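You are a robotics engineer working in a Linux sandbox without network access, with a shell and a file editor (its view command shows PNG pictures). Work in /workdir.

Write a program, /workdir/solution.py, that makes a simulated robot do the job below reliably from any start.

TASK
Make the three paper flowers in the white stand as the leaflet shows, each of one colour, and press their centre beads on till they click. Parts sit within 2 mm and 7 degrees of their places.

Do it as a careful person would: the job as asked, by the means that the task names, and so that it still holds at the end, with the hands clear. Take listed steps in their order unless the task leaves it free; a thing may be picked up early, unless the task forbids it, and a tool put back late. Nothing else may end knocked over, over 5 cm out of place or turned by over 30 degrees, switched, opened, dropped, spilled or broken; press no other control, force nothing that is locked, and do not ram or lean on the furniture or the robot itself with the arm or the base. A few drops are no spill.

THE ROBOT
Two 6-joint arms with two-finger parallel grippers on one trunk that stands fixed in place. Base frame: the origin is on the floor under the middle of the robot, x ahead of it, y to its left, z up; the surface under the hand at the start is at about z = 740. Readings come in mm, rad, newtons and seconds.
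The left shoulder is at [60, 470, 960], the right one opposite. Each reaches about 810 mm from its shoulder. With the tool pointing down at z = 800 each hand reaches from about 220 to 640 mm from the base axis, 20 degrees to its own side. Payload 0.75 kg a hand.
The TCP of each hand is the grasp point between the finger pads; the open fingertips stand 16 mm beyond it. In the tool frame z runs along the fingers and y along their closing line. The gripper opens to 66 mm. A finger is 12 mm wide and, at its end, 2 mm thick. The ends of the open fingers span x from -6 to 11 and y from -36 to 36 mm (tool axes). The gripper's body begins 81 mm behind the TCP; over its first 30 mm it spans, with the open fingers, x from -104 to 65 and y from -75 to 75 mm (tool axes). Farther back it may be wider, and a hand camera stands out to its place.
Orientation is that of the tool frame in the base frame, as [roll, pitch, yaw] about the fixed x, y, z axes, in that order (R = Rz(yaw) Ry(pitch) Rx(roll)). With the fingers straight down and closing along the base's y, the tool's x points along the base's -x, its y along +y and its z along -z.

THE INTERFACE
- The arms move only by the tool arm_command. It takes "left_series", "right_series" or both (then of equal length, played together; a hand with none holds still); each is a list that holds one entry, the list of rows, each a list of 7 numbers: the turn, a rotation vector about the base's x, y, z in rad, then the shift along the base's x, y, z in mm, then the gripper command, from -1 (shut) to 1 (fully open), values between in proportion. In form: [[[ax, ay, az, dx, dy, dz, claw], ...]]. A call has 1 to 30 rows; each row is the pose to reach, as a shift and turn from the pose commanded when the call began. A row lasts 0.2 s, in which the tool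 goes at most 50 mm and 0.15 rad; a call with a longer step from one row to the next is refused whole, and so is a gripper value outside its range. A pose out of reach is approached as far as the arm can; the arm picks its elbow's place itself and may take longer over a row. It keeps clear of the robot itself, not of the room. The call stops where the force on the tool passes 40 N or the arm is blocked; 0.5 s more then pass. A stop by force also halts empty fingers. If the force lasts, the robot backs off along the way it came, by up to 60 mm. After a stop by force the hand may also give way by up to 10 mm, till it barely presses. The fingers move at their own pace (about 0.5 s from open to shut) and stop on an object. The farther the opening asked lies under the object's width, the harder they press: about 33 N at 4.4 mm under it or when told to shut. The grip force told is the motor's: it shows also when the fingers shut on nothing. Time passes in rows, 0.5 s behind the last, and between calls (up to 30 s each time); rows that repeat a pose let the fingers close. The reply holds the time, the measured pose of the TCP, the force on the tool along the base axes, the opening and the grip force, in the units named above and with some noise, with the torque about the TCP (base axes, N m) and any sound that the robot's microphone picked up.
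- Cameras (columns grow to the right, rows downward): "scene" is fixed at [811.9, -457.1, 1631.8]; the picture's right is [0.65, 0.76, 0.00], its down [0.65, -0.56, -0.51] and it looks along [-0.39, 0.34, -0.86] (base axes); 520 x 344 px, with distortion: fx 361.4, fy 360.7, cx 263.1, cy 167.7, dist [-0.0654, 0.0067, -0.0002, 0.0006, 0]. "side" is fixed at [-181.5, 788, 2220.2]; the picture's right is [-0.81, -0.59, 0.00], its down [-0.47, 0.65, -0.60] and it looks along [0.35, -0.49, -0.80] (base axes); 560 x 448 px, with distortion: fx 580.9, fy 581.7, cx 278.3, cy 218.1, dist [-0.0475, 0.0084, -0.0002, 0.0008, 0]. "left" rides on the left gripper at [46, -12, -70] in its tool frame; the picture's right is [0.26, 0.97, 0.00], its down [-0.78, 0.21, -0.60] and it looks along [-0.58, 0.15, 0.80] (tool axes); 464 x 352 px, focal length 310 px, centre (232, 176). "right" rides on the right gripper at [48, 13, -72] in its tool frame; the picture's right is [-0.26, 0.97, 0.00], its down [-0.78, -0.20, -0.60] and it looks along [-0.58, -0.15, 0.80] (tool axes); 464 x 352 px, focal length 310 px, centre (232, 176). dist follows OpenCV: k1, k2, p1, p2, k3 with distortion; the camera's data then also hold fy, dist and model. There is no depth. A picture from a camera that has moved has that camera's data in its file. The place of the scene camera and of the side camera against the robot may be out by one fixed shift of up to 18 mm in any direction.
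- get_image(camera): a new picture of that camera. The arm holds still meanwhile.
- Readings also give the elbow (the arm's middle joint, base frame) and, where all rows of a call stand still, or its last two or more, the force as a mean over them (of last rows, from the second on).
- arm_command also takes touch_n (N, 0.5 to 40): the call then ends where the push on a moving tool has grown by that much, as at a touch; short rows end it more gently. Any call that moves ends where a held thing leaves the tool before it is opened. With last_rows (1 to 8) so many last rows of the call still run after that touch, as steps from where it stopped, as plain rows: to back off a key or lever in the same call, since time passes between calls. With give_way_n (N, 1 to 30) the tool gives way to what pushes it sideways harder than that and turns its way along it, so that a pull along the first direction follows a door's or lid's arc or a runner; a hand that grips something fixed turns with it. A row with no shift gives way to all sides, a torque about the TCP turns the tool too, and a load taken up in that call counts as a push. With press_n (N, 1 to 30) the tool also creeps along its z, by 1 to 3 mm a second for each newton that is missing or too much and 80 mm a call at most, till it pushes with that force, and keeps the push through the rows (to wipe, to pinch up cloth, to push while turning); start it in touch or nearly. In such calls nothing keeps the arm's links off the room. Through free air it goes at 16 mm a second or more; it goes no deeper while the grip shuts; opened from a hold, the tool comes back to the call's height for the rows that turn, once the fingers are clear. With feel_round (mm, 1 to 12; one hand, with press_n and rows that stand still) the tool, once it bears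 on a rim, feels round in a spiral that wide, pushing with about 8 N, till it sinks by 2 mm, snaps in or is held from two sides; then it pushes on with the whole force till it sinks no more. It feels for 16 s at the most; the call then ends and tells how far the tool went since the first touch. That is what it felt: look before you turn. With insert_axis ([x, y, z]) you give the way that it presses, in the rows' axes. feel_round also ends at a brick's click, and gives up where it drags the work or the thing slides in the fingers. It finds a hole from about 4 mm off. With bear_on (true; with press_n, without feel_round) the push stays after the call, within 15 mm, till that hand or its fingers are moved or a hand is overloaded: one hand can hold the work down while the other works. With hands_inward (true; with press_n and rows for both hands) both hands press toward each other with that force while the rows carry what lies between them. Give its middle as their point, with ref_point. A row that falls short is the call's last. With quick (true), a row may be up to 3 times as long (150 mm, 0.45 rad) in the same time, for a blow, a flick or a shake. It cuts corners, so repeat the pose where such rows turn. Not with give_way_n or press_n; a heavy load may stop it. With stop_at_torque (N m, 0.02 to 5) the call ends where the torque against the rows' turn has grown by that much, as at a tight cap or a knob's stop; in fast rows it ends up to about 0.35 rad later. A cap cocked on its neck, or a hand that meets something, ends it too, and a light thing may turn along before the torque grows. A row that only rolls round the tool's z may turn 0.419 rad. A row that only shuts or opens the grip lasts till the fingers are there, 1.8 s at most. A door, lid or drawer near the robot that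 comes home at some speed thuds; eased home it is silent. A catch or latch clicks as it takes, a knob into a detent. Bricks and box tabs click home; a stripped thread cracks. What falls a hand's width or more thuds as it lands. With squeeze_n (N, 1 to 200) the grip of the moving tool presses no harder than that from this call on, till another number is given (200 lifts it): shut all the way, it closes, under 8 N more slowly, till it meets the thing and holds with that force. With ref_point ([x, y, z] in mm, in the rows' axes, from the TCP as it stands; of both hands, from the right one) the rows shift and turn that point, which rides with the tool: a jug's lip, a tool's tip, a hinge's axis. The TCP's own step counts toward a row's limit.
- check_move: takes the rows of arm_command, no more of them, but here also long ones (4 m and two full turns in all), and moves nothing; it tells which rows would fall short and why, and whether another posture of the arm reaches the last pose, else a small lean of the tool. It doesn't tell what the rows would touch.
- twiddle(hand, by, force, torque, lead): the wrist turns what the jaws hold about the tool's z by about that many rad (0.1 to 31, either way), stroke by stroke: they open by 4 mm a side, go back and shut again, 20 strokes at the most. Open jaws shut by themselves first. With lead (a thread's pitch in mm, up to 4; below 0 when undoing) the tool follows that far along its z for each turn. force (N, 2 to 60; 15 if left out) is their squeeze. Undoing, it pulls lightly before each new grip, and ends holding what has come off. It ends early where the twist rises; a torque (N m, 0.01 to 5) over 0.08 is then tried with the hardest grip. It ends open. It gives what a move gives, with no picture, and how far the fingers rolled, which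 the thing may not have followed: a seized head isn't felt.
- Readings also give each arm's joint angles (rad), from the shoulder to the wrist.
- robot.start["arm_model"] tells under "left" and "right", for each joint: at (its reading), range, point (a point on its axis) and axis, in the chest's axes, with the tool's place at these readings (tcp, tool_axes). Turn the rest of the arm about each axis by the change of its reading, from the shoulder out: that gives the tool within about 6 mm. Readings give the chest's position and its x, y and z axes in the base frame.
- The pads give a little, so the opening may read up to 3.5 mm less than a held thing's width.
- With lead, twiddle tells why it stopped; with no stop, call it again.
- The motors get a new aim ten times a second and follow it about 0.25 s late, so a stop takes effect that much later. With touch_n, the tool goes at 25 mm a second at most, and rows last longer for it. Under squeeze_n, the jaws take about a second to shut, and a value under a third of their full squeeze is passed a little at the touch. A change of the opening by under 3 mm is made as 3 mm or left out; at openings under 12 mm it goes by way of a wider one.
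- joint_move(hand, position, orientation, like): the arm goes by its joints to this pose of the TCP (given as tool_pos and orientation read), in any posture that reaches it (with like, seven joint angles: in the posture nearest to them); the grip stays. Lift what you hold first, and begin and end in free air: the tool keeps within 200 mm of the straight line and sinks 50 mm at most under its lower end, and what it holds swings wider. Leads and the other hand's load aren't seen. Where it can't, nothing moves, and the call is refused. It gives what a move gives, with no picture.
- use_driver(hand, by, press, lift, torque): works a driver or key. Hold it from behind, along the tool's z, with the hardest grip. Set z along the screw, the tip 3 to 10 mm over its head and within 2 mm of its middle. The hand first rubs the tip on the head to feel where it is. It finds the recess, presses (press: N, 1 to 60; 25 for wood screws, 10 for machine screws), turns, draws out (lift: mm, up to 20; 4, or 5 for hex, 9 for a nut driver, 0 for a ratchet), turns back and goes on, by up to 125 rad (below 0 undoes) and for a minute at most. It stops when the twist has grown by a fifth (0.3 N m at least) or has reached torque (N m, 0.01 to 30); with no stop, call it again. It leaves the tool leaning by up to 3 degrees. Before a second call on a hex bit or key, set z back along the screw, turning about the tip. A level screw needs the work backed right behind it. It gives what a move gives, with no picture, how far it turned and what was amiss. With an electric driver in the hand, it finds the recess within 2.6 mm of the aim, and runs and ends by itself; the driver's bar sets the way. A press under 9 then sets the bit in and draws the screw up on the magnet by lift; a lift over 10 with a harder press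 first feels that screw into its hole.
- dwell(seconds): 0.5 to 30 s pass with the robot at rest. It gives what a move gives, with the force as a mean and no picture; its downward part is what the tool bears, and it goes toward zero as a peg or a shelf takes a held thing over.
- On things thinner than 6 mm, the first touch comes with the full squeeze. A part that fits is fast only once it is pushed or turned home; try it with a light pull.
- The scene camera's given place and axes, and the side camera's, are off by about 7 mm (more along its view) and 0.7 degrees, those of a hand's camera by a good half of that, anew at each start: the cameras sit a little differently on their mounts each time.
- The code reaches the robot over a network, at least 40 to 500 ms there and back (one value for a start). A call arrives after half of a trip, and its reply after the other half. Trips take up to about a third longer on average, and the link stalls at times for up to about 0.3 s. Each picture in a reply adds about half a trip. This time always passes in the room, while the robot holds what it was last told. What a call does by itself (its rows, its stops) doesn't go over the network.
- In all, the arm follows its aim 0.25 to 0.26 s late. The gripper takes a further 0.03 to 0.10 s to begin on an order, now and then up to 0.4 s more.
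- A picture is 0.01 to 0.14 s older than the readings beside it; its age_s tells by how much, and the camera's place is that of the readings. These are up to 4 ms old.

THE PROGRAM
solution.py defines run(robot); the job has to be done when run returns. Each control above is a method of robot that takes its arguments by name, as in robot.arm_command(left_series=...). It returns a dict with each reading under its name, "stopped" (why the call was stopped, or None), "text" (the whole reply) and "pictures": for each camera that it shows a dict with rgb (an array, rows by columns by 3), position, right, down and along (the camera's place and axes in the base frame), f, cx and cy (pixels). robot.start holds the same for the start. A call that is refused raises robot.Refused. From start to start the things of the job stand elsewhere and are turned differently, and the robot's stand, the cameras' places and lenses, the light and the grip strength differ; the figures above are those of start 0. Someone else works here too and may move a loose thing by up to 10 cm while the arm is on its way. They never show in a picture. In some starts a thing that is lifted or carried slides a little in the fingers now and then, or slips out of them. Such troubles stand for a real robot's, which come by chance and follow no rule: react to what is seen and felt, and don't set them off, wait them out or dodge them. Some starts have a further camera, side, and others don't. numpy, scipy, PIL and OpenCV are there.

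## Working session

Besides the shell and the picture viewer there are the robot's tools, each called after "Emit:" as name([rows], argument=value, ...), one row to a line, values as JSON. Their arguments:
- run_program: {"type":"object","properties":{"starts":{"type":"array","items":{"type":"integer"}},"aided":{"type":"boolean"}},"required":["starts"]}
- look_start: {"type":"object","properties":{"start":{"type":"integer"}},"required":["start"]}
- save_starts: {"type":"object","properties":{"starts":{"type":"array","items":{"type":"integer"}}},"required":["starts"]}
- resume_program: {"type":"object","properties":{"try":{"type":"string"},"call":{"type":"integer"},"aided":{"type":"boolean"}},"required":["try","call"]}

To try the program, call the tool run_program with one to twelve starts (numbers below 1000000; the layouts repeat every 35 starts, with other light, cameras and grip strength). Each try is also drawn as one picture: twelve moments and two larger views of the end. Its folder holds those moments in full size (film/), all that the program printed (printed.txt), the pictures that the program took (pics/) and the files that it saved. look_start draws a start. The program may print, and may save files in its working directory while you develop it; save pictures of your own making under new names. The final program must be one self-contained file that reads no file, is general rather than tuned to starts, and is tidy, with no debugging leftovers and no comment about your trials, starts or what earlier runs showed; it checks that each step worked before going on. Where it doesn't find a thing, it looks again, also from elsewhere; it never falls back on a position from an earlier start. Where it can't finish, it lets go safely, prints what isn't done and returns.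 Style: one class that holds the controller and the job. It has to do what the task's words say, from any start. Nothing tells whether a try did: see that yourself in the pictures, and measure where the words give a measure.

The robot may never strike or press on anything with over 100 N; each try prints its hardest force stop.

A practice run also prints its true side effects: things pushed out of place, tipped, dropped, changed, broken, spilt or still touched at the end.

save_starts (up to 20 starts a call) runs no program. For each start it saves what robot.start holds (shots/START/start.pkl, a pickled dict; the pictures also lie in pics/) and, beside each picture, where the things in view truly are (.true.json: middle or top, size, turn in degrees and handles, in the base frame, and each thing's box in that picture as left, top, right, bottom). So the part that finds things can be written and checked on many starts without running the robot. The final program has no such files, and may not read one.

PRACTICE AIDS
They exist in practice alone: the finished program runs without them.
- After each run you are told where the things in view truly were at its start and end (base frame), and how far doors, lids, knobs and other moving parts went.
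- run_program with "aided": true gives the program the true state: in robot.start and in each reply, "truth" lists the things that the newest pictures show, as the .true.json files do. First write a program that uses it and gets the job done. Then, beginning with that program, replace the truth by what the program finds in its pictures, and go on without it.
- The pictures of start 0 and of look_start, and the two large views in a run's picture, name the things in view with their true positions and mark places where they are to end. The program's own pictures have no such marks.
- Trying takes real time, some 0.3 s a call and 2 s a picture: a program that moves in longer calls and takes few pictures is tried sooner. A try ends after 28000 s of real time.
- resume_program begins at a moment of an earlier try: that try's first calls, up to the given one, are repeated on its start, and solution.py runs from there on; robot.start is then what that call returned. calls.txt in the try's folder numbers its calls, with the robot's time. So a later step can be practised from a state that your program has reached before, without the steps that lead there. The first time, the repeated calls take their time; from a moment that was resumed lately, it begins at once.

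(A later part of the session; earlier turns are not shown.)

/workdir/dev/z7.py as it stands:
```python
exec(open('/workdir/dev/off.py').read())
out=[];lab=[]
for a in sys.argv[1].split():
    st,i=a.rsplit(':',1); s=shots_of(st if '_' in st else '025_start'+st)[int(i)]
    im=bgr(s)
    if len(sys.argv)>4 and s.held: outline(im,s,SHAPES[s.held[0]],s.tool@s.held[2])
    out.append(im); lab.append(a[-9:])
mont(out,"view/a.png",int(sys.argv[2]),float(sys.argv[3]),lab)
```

```bash
cd /workdir && for s in 8 16 23; do echo "--- $s"; grep -n -E "loose green|Trouble|has left|^== .*collar" runs/029_start$s/trace.txt | cut -c1-100 | awk '!s[substr($0,index($0,":")+1)]++' | grep -v "== call" | head -16; done; grep -n -A8 "Trouble: a green collar" runs/029_start16/trace.txt runs/029_start23/trace.txt| head -30; grep -n -B12 -m1 "Trouble: a green collar" runs/029_start16/trace.txt runs/029_start23/trace.txt | cut -c1-120
```

```text
--- 8
2:loose green [ 518. -264.] collar 0.018
3:loose green [ 376. -140.] collar 0.039
4:loose green [ 638. -306.] collar 0.048
329:Trouble: the collar isn't on the pin.
335:Trouble: the collar sits badly in the fingers.
343:Trouble: the fingers don't get round the collar.
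348:loose green [ 370. -476.] collar 0.031
364:Trouble: the fingers missed the collar.
369:loose green [ 370. -474.] collar 0.028
379:loose green [ 370. -474.] collar 0.031
400:loose green [ 370. -474.] collar 0.027
407:Trouble: the right arm stopped (stopped in row 3 (right hand): the held thing left the tool; the
408:A collar has left the hand.
418:Trouble: the left arm stopped (stopped in row 6 (left hand): the held thing left the tool; the c
419:A large cup has left the hand.
431:Trouble: the large cup isn't where it was.
--- 16
2:loose green [ 708. -220.] collar 0.069
3:loose green [ 452. -196.] collar 0.012
4:loose green [ 522. -196.] collar 0.017
300:Trouble: the fingers missed the collar.
304:loose green [348. 120.] collar 0.06
347:Trouble: the right arm stopped (stopped in row 7 (right hand): the held thing left the tool; the
348:A collar has left the hand.
386:loose green [374. -30.] collar 0.702
387:loose green [392. -46.] collar 0.86
391:loose green [380. -24.] None 9.0
392:loose green [376. -24.] None 9.0
393:loose green [390. -26.] None 9.0
394:Trouble: a green collar isn't seen.
397:loose green [392. -24.] None 9.0
402:loose green [378. -24.] None 9.0
406:loose green [392. -26.] None 9.0
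--- 23
2:loose green [ 572. -236.] collar 0.026
3:loose green [ 440. -168.] collar 0.01
4:loose green [ 394. -252.] collar 0.012
273:Trouble: the right arm stopped (stopped in row 10 (right hand): the held thing left the tool; th
274:A collar has left the hand.
313:loose green [ 436. -112.] collar 0.037
319:Trouble: the fingers don't get round the collar.
324:loose green [ 432. -114.] collar 0.018
382:Trouble: the large cup missed the pin.
488:Trouble: the middle cup sits badly in the fingers.
707:Trouble: the bead missed the pin.
797:Trouble: no grasp is found for a brown bead.
803:Trouble: the right arm stopped (stopped in row 18 (right hand): the force on the tool passed its
runs/029_start16/trace.txt:394:Trouble: a green collar isn't seen.
runs/029_start16/trace.txt-395-== call 391 t 695 collar yellow
runs/029_start16/trace.txt-396-loose green [376. -24.] None 9.0
runs/029_start16/trace.txt-397-loose green [392. -24.] None 9.0
runs/029_start16/trace.txt:398:Trouble: a green collar isn't seen.
runs/029_start16/trace.txt-399-== call 435 t 766 collar yellow
runs/029_start16/trace.txt-400-implausible lead right [ -5.  44. -17.  -1.  13.  -7.] [[-4.  8.  2. -1. -2. -4.]
runs/029_start16/trace.txt-401- [ 4. 37. 19.  2.  1.  4.]]
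runs/029_start16/trace.txt-402-loose green [378. -24.] None 9.0
runs/029_start16/trace.txt:403:Trouble: a green collar isn't seen.
runs/029_start16/trace.txt-404-== call 480 t 838 collar yellow
runs/029_start16/trace.txt-405-loose green [376. -24.] None 9.0
runs/029_start16/trace.txt-406-loose green [392. -26.] None 9.0
runs/029_start16/trace.txt:407:Trouble: a green collar isn't seen.
runs/029_start16/trace.txt-408-== call 524 t 907 collar yellow
runs/029_start16/trace.txt-409-implausible lead left [  4.  30. -18.  -1.  17.   6.] [[-4.  7.  3. -2. -6. -4.]
runs/029_start16/trace.txt-410- [ 5. 34. 20.  2. -1.  6.]]
runs/029_start16/trace.txt-411-loose green [378. -24.] None 9.0
runs/029_start16/trace.txt-412-loose green [392. -24.] None 9.0
runs/029_start16/trace.txt:413:Trouble: a green collar isn't seen.
runs/029_start16/trace.txt-414-== call 569 t 979 collar yellow
runs/029_start16/trace.txt-415-loose green [376. -24.] None 9.0
runs/029_start16/trace.txt-416-loose green [390. -26.] None 9.0
runs/029_start16/trace.txt:417:Trouble: a green collar isn't seen.
runs/029_start16/trace.txt-418-== call 613 t 1050 collar yellow
runs/029_start16/trace.txt-419-loose green [376. -24.] None 9.0
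runs/029_start16/trace.txt-420-loose green [392. -24.] None 9.0
runs/029_start16/trace.txt:421:Trouble: a green collar isn't seen.
runs/029_start16/trace.txt-422-== call 657 t 1122 collar yellow
runs/029_start16/trace.txt-423-loose green [378. -24.] None 9.0
runs/029_start16/trace.txt-382-travel right 880 1.6 182
runs/029_start16/trace.txt-383-   pic 99 call 341 right views_of
runs/029_start16/trace.txt-384-travel right 880 0.4 611
runs/029_start16/trace.txt-385-   pic 100 call 344 right views_of
runs/029_start16/trace.txt-386-loose green [374. -30.] collar 0.702
runs/029_start16/trace.txt-387-loose green [392. -46.] collar 0.86
runs/029_start16/trace.txt-388-travel right 880 2.0 292
runs/029_start16/trace.txt-389-   pic 101 call 346 right views_of
runs/029_start16/trace.txt-390-   pic 102 call 348 right views_of
runs/029_start16/trace.txt-391-loose green [380. -24.] None 9.0
runs/029_start16/trace.txt-392-loose green [376. -24.] None 9.0
runs/029_start16/trace.txt-393-loose green [390. -26.] None 9.0
runs/029_start16/trace.txt:394:Trouble: a green collar isn't seen.
```

```bash
cd /workdir && sed -n 322,407p runs/029_start8/trace.txt | cut -c1-140 | grep -v "^travel"; python3 dev/z7.py "029_start16:99 029_start16:100 029_start16:101 029_start16:102 029_start8:98 029_start8:100" 3 1.05
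```

```text
load collar moved [ 4.2  3.5 -1.8] turn [-19.7   0.6 -12. ] miss 0.569 shown 0.32 53.6
  lowered -9.1 [-0.1  1.9  0.6]
  lowered -13.8 [-0.1  0.9  0.4]
  lowered -18.4 [-0.4  0.4 -0.8]
  lowered -23.0 [-0.8  0.7 -0.8]
   pic 86 call 286 right pin_shows
pin score 0.17
Trouble: the collar isn't on the pin.
== call 288 t 524 collar yellow
   pic 87 call 290 right peek
load collar moved [4.6 9.  0.5] turn [ 37.4 -20.6  -4.8] miss 0.162 shown 0.85 53.6
pin score 1.0
sight [-7.  -4.6  0. ]
Trouble: the collar sits badly in the fingers.
== call 291 t 528 collar yellow
put down [368.0, -476.0, 740.0] tilt 0.0 az 0 yaw 30.0 [370.1, -477.3, 767.6] tilt 12.2 az -165 yaw -114.6 5.3
== call 296 t 541 collar yellow
plan collar right cost 0.2 take 0.1 grasp 0 direct
   pic 88 call 298 right pick
check collar [368.0, -476.0, 740.0] tilt 0.0 az 0 yaw 30.0 -> [367.8, -475.8, 734.3] tilt 0.0 az 0 yaw 31.3 0.021
Trouble: the fingers don't get round the collar.
== call 303 t 552 collar yellow
   pic 89 call 305 right views_of
   pic 90 call 307 right views_of
loose green [ 370. -476.] collar 0.031
== call 307 t 557 collar yellow
plan collar right cost 0.2 take 0.1 grasp 0 direct
   pic 91 call 309 right pick
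check collar [367.6, -476.0, 740.0] tilt 0.0 az 0 yaw 31.3 -> [367.8, -476.0, 734.4] tilt 0.0 az 0 yaw 31.2 0.02
Trouble: the fingers don't get round the collar.
== call 315 t 569 collar yellow
   pic 92 call 317 right views_of
   pic 93 call 319 right views_of
loose green [ 370. -476.] collar 0.031
== call 319 t 574 collar yellow
plan collar right cost 1.2 take 1.0 grasp 1 direct
   pic 94 call 321 right pick
check collar [367.6, -476.0, 735.4] tilt 0.0 az 0 yaw 31.3 -> [367.8, -475.8, 735.4] tilt 0.0 az 0 yaw 31.3 0.015
shut collar right 57.9 miss [-0.8  0.1  1.8] [375.5, -475.7, 754.3] tilt 30.0 az -179 yaw -178.7
Trouble: the fingers missed the collar.
== call 329 t 600 collar yellow
   pic 95 call 331 right views_of
   pic 96 call 333 right views_of
loose green [ 370. -474.] collar 0.028
== call 333 t 605 collar yellow
plan collar right cost 0.2 take 0.1 grasp 0 direct
   pic 97 call 335 right pick
check collar [367.6, -473.9, 740.0] tilt 0.0 az 0 yaw 31.8 -> [367.8, -473.9, 734.0] tilt 0.0 az 0 yaw 31.7 0.022
Trouble: the fingers don't get round the collar.
== call 340 t 617 collar yellow
   pic 98 call 342 right views_of
   pic 99 call 344 right views_of
loose green [ 370. -474.] collar 0.031
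== call 344 t 621 collar yellow
plan collar right cost 0.2 take 0.1 grasp 0 direct
   pic 100 call 346 right pick
check collar [367.8, -473.6, 740.0] tilt 0.0 az 0 yaw 31.6 -> [367.4, -473.8, 734.0] tilt 0.0 az 0 yaw 31.7 0.019
Trouble: the fingers don't get round the collar.
== call 352 t 634 collar yellow
   pic 101 call 354 right views_of
   pic 102 call 356 right views_of
loose green [ 370. -474.] collar 0.028
== call 356 t 638 collar yellow
plan collar right cost 1.2 take 1.0 grasp 1 direct
   pic 103 call 358 right pick
check collar [367.7, -473.9, 735.4] tilt 0.0 az 0 yaw 31.7 -> [367.8, -473.7, 735.4] tilt 0.0 az 0 yaw 31.6 0.016
shut collar right 64.6 miss [0.1 0.1 1.5] [375.4, -473.5, 754.2] tilt 30.0 az -178 yaw -178.4
Trouble: the fingers missed the collar.
== call 366 t 665 collar yellow
   pic 104 call 368 right views_of
   pic 105 call 370 right views_of
loose green [ 370. -474.] collar 0.027
== call 370 t 669 collar yellow
plan collar right cost 1.2 take 1.0 grasp 1 direct
   pic 106 call 372 right pick
check collar [367.5, -473.7, 735.3] tilt 0.0 az 0 yaw 31.7 -> [367.9, -473.7, 735.3] tilt 0.0 az 0 yaw 31.6 0.015
shut collar right 52.6 miss [-0.1 -0.2  1.7] [375.5, -473.5, 754.1] tilt 30.0 az -178 yaw -178.4
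  [379] stopped in row 3 (right hand): the held thing left the tool; the commanded pose is now the measured one
Trouble: the right arm stopped (stopped in row 3 (right hand): the held thing left the tool; the commanded pose is now the measured one).
```

View /workdir/view/a.png

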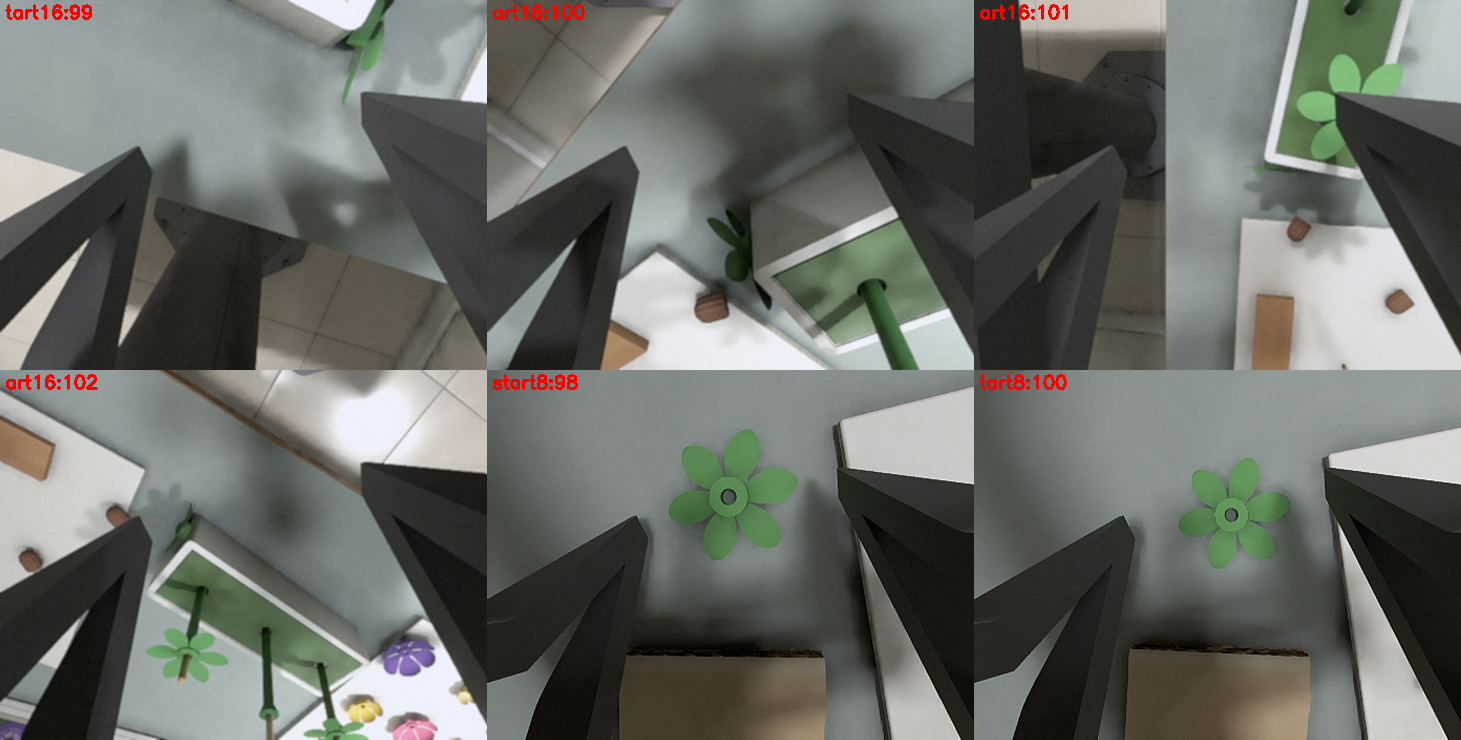

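```bash
cd /workdir && for f in runs/02[4-9]_start*/trace.txt; do n=$(grep -c "^shut" $f); l=$(awk '/^shut/{k++; kind=$2} /left the tool;|has slipped/{if(k!=last){printf "%s#%d ",kind,k}; last=k}' $f); echo "$(basename $(dirname $f)) picks $n : $l"; done | awk '{printf "%s; ",$0} END{print ""}' | sed 's/_start/:/g;s/ picks / p/g;s/ : ;/;/g'; grep -n -E "pink|Trouble" runs/029_start8/trace.txt | sed -n '/small/,$p' | cut -c1-110 | head -30
```

```text
025:0 p3; 025:1 p0; 025:14 p4; 025:26 p3; 025:3 p2; 025:33 p8; 025:5 p4; 025:8 p5; 026:0 p9; 026:10 p5 : collar#4 ; 026:11 p1 : card#1 ; 026:12 p8; 026:2 p3; 026:26 p8; 026:3 p10; 026:4 p0; 026:5 p11; 026:6 p8; 026:7 p19; 026:9 p9 : collar#6 ; 028:13 p0; 028:17 p0; 028:18 p0; 028:24 p0; 028:25 p0; 028:27 p0; 028:28 p0; 028:30 p0; 028:31 p0; 028:32 p0; 028:33 p0; 028:34 p0; 029:0 p20; 029:1 p16; 029:14 p20; 029:15 p24 : collar#7 ; 029:16 p16 : collar#8 ; 029:19 p21; 029:20 p11; 029:21 p20; 029:22 p18; 029:23 p22 : collar#7 ; 029:29 p22; 029:8 p15 : collar#10 large#11 ; 
10:loose pink [640. 158.] small 0.083
46:== call 75 t 155 stem pink
55:== call 83 t 173 stem pink
90:== call 106 t 215 stem pink
233:== call 194 t 356 collar pink
241:== call 203 t 374 collar pink
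263:== call 225 t 411 collar pink
266:petals collar pink spin -0.5 plain 0.78 [-0.6  0. ] [-0.5 -0.1  0. ]
329:Trouble: the collar isn't on the pin.
335:Trouble: the collar sits badly in the fingers.
343:Trouble: the fingers don't get round the collar.
353:Trouble: the fingers don't get round the collar.
364:Trouble: the fingers missed the collar.
374:Trouble: the fingers don't get round the collar.
384:Trouble: the fingers don't get round the collar.
395:Trouble: the fingers missed the collar.
407:Trouble: the right arm stopped (stopped in row 3 (right hand): the held thing left the tool; the commanded
409:== call 382 t 695 large pink
416:== call 392 t 712 large pink
418:Trouble: the left arm stopped (stopped in row 6 (left hand): the held thing left the tool; the commanded p
420:== call 396 t 721 large pink
425:loose pink [440. 102.] large 0.132
426:== call 402 t 735 large pink
431:Trouble: the large cup isn't where it was.
432:== call 405 t 743 large pink
439:== call 412 t 753 large pink
460:== call 434 t 787 large pink
463:petals large pink spin -0.2 plain 0.89 [0. 0.] [-0.7 -0.5  0. ]
496:== call 469 t 849 middle pink
500:Trouble: the middle cup isn't where it was.
```

```bash
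cd /workdir && python3 - <<'E'
import re,glob,numpy as np
for f in sorted(glob.glob('runs/02[5679]_start*/trace.txt')):
    L=open(f).read().split('\n'); k=0; low=False; first=False
    for i,l in enumerate(L):
        if l.startswith('shut'): k+=1; low=False; first=True; kind=l.split()[1]; grasp=l[l.index('tilt'):]
        if 'lowered' in l: low=True
        if l.startswith('load') and not low and 'hidden' not in l and 'None' not in l:
            v=np.array(re.findall(r'-?\d+\.\d*',l),float)
            if (np.linalg.norm(v[:3])>2.2 and kind!='stem' or np.linalg.norm(v[:3])>3.5 or np.linalg.norm(v[3:6])>5) : print(f[5:-10],'#%d'%k,'lift' if first else 'carry',l[5:105].replace('array',''),grasp[:18])
            first=False
E
```

```text
025_start14 #4 lift stem moved [-1.8  5.   0. ] turn [-0.  0. -0.] miss 0.343 shown 0.23 5.1 tilt 55.0 az -60 y
025_start26 #3 lift stem moved [ 8.2 -2.1 -0.3] turn [-1.  -5.3  0.2] miss 0.072 shown 0.44 6.7 tilt 55.0 az -60 y
025_start26 #3 carry stem moved [ 8.1 -3.5  0.2] turn [-2.2 -4.7  0. ] miss 0.168 shown 0.42 6.7 tilt 55.0 az -60 y
025_start33 #1 lift card moved [ 0.5 -2.2  0. ] turn [0.  0.  0.2] miss 0.108 shown 0.64 53.6 tilt 20.0 az -90 y
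025_start33 #4 lift stem moved [ 1.9 -4.4  0. ] turn [ 0. -0. -0.] miss 0.084 shown 0.51 7.0 tilt 55.0 az -75 y
025_start33 #6 lift stem moved [-3.1  3.9 -0. ] turn [-0. -0. -0.] miss 0.507 shown 0.29 6.7 tilt 55.0 az 105 y
025_start33 #6 carry stem moved [-0.1 -3.6  3. ] turn [-2.4 -1.3  0. ] miss 0.375 shown 0.46 6.7 tilt 55.0 az 105 y
025_start5 #4 carry stem moved [-7.7  1.7  0.6] turn [0.5 5.5 0. ] miss 0.187 shown 0.44 7.3 tilt 55.0 az -75 y
026_start0 #3 lift stem (([0. , 1.7, 4.1]), ([ 2.7,  0.4, -0.1])) 6.9 tilt 55.0 az -75 y
026_start10 #3 lift stem (([2. , 4.2, 1.5]), ([ 1.7, -1.9, -0. ])) 6.6 tilt 55.0 az -75 y
026_start10 #3 carry stem (([-2.7, -3.2, -0.1]), ([-2.4,  0.8, -0. ])) 5.6 tilt 55.0 az -75 y
026_start12 #1 lift card moved [ 0.3 -1.4  2.8] turn [-0.2  1.8 -0.4] miss 0.089 shown 0.59 53.4 tilt 10.0 az -90 y
026_start12 #2 lift stem (([ 0.2, -3.4,  2.7]), ([-1.1,  0. ,  0. ])) 6.6 tilt 55.0 az 90 ya
026_start12 #3 lift stem (([ 5.7, -4.7,  2.6]), ([-2.1, -4.1, -0. ])) 6.6 tilt 55.0 az 90 ya
026_start12 #4 lift stem (([ 2.3, -5.3,  2.3]), ([-2.4, -1.2,  0. ])) 6.6 tilt 55.0 az 105 y
026_start2 #3 lift stem (([ 1.4, -3.7,  3.6]), ([-3.1, -1. ,  0.1])) 6.8 tilt 55.0 az 90 ya
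026_start26 #1 carry card moved [-1.  -0.6 -5.9] turn [-3.2  3.3 -0.3] miss 0.005 shown 0.34 53.5 tilt 38.0 az -90 y
026_start26 #1 carry card moved [-0.3  0.  -2.8] turn [0.6 3.2 0.1] miss 0.004 shown 0.38 53.5 tilt 38.0 az -90 y
026_start3 #2 lift stem (([-0.3,  3.6,  0.7]), ([ 1.7, -0.2, -0. ])) 7.0 tilt 55.0 az -90 y
026_start3 #4 lift stem (([ 4.6, -4.1,  1.2]), ([-1.8, -3. ,  0. ])) 6.6 tilt 55.0 az 90 ya
026_start3 #5 lift collar moved [ 1.  -2.4 -0. ] turn [-0.1 -0.  -1.9] miss 0.062 shown 0.92 53.6 tilt 40.0 az -64 y
026_start5 #5 lift collar moved [ 0.1 -0.9  0.7] turn [-6.7  0.1  0.7] miss 0.034 shown 0.92 53.5 tilt 30.0 az 71 ya
026_start7 #1 carry card moved [2.8 0.6 2.7] turn [ 0.8  0.8 -0.6] miss 0.012 shown 0.65 53.6 tilt 10.0 az -90 y
026_start7 #2 lift stem (([0.6, 1.9, 3.1]), ([ 0.4, -0.7,  0. ])) 7.2 tilt 55.0 az -75 y
026_start7 #3 lift stem (([-0.7,  2.9,  3.3]), ([ 0.9,  0.2, -0. ])) 6.8 tilt 55.0 az -75 y
026_start7 #4 lift stem (([-1.1,  1.2,  3.1]), ([0. , 0.3, 0. ])) 6.4 tilt 55.0 az -60 y
026_start7 #7 lift collar moved [4.2 0.3 0. ] turn [-0.  -0.  -0.6] miss 0.054 shown 0.93 53.6 tilt 40.0 az 10 ya
026_start7 #14 lift middle moved [-0.  -0.4  2.5] turn [-2.3  2.5  0.3] miss 0.050 shown 0.90 42.4 tilt 30.0 az -151 
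026_start7 #18 carry small moved [-0.8  0.4  2.1] turn [ 1.8  5.1 -0.4] miss 0.054 shown 0.90 30.4 tilt 30.0 az 168 y
026_start9 #4 lift stem (([ 2.9, -4.2,  1.8]), ([-1.4, -2. ,  0. ])) 6.4 tilt 55.0 az 90 ya
026_start9 #8 lift middle moved [-2.8 -0.7 -0. ] turn [ 0.6 -0.  -1.3] miss 0.064 shown 0.90 41.9 tilt 7.2 az -177 y
029_start0 #5 carry collar moved [-0.3  3.7 -0. ] turn [-0.  -0.   1.5] miss 0.012 shown 0.92 53.5 tilt 30.0 az -60 y
029_start0 #15 lift small moved [2.6 0.2 1.9] turn [  0.6 -12.8  -0.5] miss 0.021 shown 0.84 28.2 tilt 43.0 az 90 ya
029_start1 #11 lift middle moved [-0.6  0.6 -2.8] turn [ 1.3  2.1 -1. ] miss 0.023 shown 0.92 42.3 tilt 30.0 az -140 
029_start14 #2 lift stem (([-0.6,  4.5,  2.3]), ([ 2.4,  0.2, -0. ])) 6.6 tilt 55.0 az -75 y
029_start14 #11 carry middle moved [ 0.1  0.1 -3. ] turn [ 0.1  0.1 -2.3] miss 0.026 shown 0.91 41.7 tilt 30.0 az -167 
029_start14 #15 lift small moved [ 1.5 -2.2 -0.9] turn [-4.3 -4.2  4.9] miss 0.090 shown 0.90 30.4 tilt 19.2 az -79 y
029_start14 #20 carry bead moved [ 2.  -1.2 -4.8] turn [ -1.5 -13.   -0.2] miss 0.096 shown 0.84 14.0 tilt 30.0 az 0 yaw
029_start15 #2 lift stem (([2.3, 1.9, 3. ]), ([ 0.5, -1.8,  0. ])) 6.7 tilt 55.0 az -90 y
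029_start15 #3 lift stem (([-0.8,  1.7,  3.4]), ([-0.1,  0.1,  0. ])) 7.0 tilt 55.0 az -75 y
029_start15 #4 lift stem (([ 0.7, -7. ,  3.8]), ([-3. , -0.3,  0.1])) 6.2 tilt 55.0 az 90 ya
029_start15 #4 carry stem (([ 1.6, -3.5,  0.6]), ([-2.1, -0.9,  0. ])) 6.0 tilt 55.0 az 90 ya
029_start15 #8 carry collar moved [ 2.8 -2.   0. ] turn [0.  0.  0.7] miss 0.008 shown 0.79 53.5 tilt 34.0 az -115 
029_start15 #15 lift small moved [ 0.5  1.3 -1. ] turn [ 5.3 -0.3 -4. ] miss 0.009 shown 0.88 30.2 tilt 26.3 az -13 y
029_start15 #22 lift bead moved [-1.7 -4.   0. ] turn [-0. -0.  0.] miss 0.074 shown 0.79 14.2 tilt 42.0 az -121 
029_start16 #2 lift stem (([-0.4,  3. ,  3.6]), ([-0.1, -0.2,  0. ])) 5.3 tilt 55.0 az -75 y
029_start16 #3 lift stem (([-1.9,  3.9,  2.6]), ([ 1.6,  0.7, -0. ])) 5.9 tilt 55.0 az -60 y
029_start16 #4 lift stem (([-0.7, -3. ,  2.9]), ([-0.9,  0.4,  0. ])) 6.3 tilt 55.0 az 90 ya
029_start16 #10 carry large moved [ 0.5  0.8 -3.7] turn [ 1.3  1.5 -2.6] miss 0.017 shown 0.93 54.8 tilt 30.0 az 121 y
029_start19 #3 lift stem (([ 3.6, -3.7,  1.5]), ([-1.7, -2. ,  0. ])) 6.6 tilt 55.0 az 105 y
029_start19 #4 lift stem (([ 5.1, -4.3,  1.6]), ([-2.4, -3.1,  0.1])) 6.6 tilt 55.0 az 105 y
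029_start19 #11 lift middle moved [4.1 0.5 3.6] turn [  6.  -13.1  -2.8] miss 0.027 shown 0.86 39.2 tilt 23.0 az 123 y
029_start19 #13 carry middle moved [0.  0.2 2.7] turn [-0.6  1.8  0.1] miss 0.035 shown 0.90 42.3 tilt 30.0 az 40 ya
029_start19 #15 lift small moved [0.3 0.1 2.6] turn [-1.  -0.7 -0.8] miss 0.022 shown 0.89 30.4 tilt 30.0 az -90 y
029_start19 #15 carry small moved [ 0.7 -0.3  3. ] turn [ 0.1 -4.8 -0.7] miss 0.037 shown 0.90 30.4 tilt 30.0 az -90 y
029_start20 #2 lift stem (([ 3.3, -4.6,  1.7]), ([-2.5, -2.4,  0. ])) 7.3 tilt 55.0 az 90 ya
029_start20 #3 lift stem (([ 4.8, -7.1,  1.8]), ([-2.9, -2.1,  0. ])) 5.6 tilt 55.0 az 120 y
029_start20 #4 lift stem (([ 0.9, -3.8,  0.8]), ([-1.7, -0.6,  0. ])) 6.3 tilt 55.0 az 90 ya
029_start21 #3 lift stem (([1.2, 2.9, 1.6]), ([ 1.6, -1.2, -0. ])) 7.0 tilt 55.0 az -75 y
029_start21 #5 lift collar moved [ 1.  -0.1 -1. ] turn [-0.3 -5.9 -0.7] miss 0.013 shown 0.92 53.7 tilt 34.0 az 180 y
029_start21 #8 lift collar moved [ 1.1  0.1 -1. ] turn [ 1.6 -8.6 -0.4] miss 0.038 shown 0.92 53.7 tilt 18.4 az 10 ya
029_start21 #14 lift middle moved [-0.8  0.2 -4. ] turn [-1.2 14.4  1.1] miss 0.074 shown 0.82 41.4 tilt 20.5 az 52 ya
029_start22 #2 lift stem (([-0.4,  4.2,  1.5]), ([ 2.1,  0.1, -0. ])) 6.6 tilt 55.0 az -90 y
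029_start22 #3 lift stem (([-0.7,  3.2,  1.3]), ([ 1.6,  0.1, -0. ])) 6.9 tilt 55.0 az -75 y
029_start22 #4 lift stem (([-1.5,  2.7,  1.8]), ([ 1.2,  0.6, -0. ])) 6.9 tilt 55.0 az -75 y
029_start22 #11 carry middle moved [1.  1.4 2.6] turn [ 6.4 -9.3  1.7] miss 0.055 shown 0.90 39.0 tilt 7.8 az -161 y
029_start23 #9 lift collar moved [-0.2 -1.2  0.7] turn [-6.8 -0.5 -0.2] miss 0.014 shown 0.94 53.8 tilt 38.0 az 69 ya
029_start23 #13 carry middle moved [-0.6 -0.1  2. ] turn [-2.8  4.7  0. ] miss 0.042 shown 0.89 41.4 tilt 30.0 az -130 
029_start23 #15 lift middle moved [-0.2  0.1  2.8] turn [-0.4  1.9 -1. ] miss 0.025 shown 0.91 42.2 tilt 30.0 az -81 y
029_start23 #19 lift small moved [0.8 0.  1. ] turn [ 0.7 -6.6 -0.8] miss 0.074 shown 0.90 30.6 tilt 30.0 az 165 y
029_start23 #21 lift bead moved [ 2.7 -3.5 -1.6] turn [-6.9 -5.7  4.6] miss 0.094 shown 0.85 14.2 tilt 33.0 az -50 y
029_start29 #20 lift bead moved [ 9.8  0.  -1. ] turn [0.2 0.1 9.6] miss 0.205 shown 0.78 14.3 tilt 50.0 az 3 yaw
029_start29 #21 lift bead moved [ 0.8 -0.2  0.8] turn [ 7.5 -0.8  1.9] miss 0.012 shown 0.84 14.1 tilt 32.0 az -97 y
029_start8 #7 lift collar moved [ 5.3  1.2 -3.6] turn [-0.1 -6.  -3. ] miss 0.021 shown 0.92 53.6 tilt 15.0 az 29 ya
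029_start8 #12 lift large moved [-2.3 -1.2 -0.9] turn [-5.7 10.6 -0.5] miss 0.028 shown 0.93 55.6 tilt 17.7 az 36 ya
029_start8 #14 lift middle moved [ 1.3 -0.1  2.5] turn [-0.5 -6.8 -0.7] miss 0.018 shown 0.91 41.7 tilt 34.0 az -109 
```

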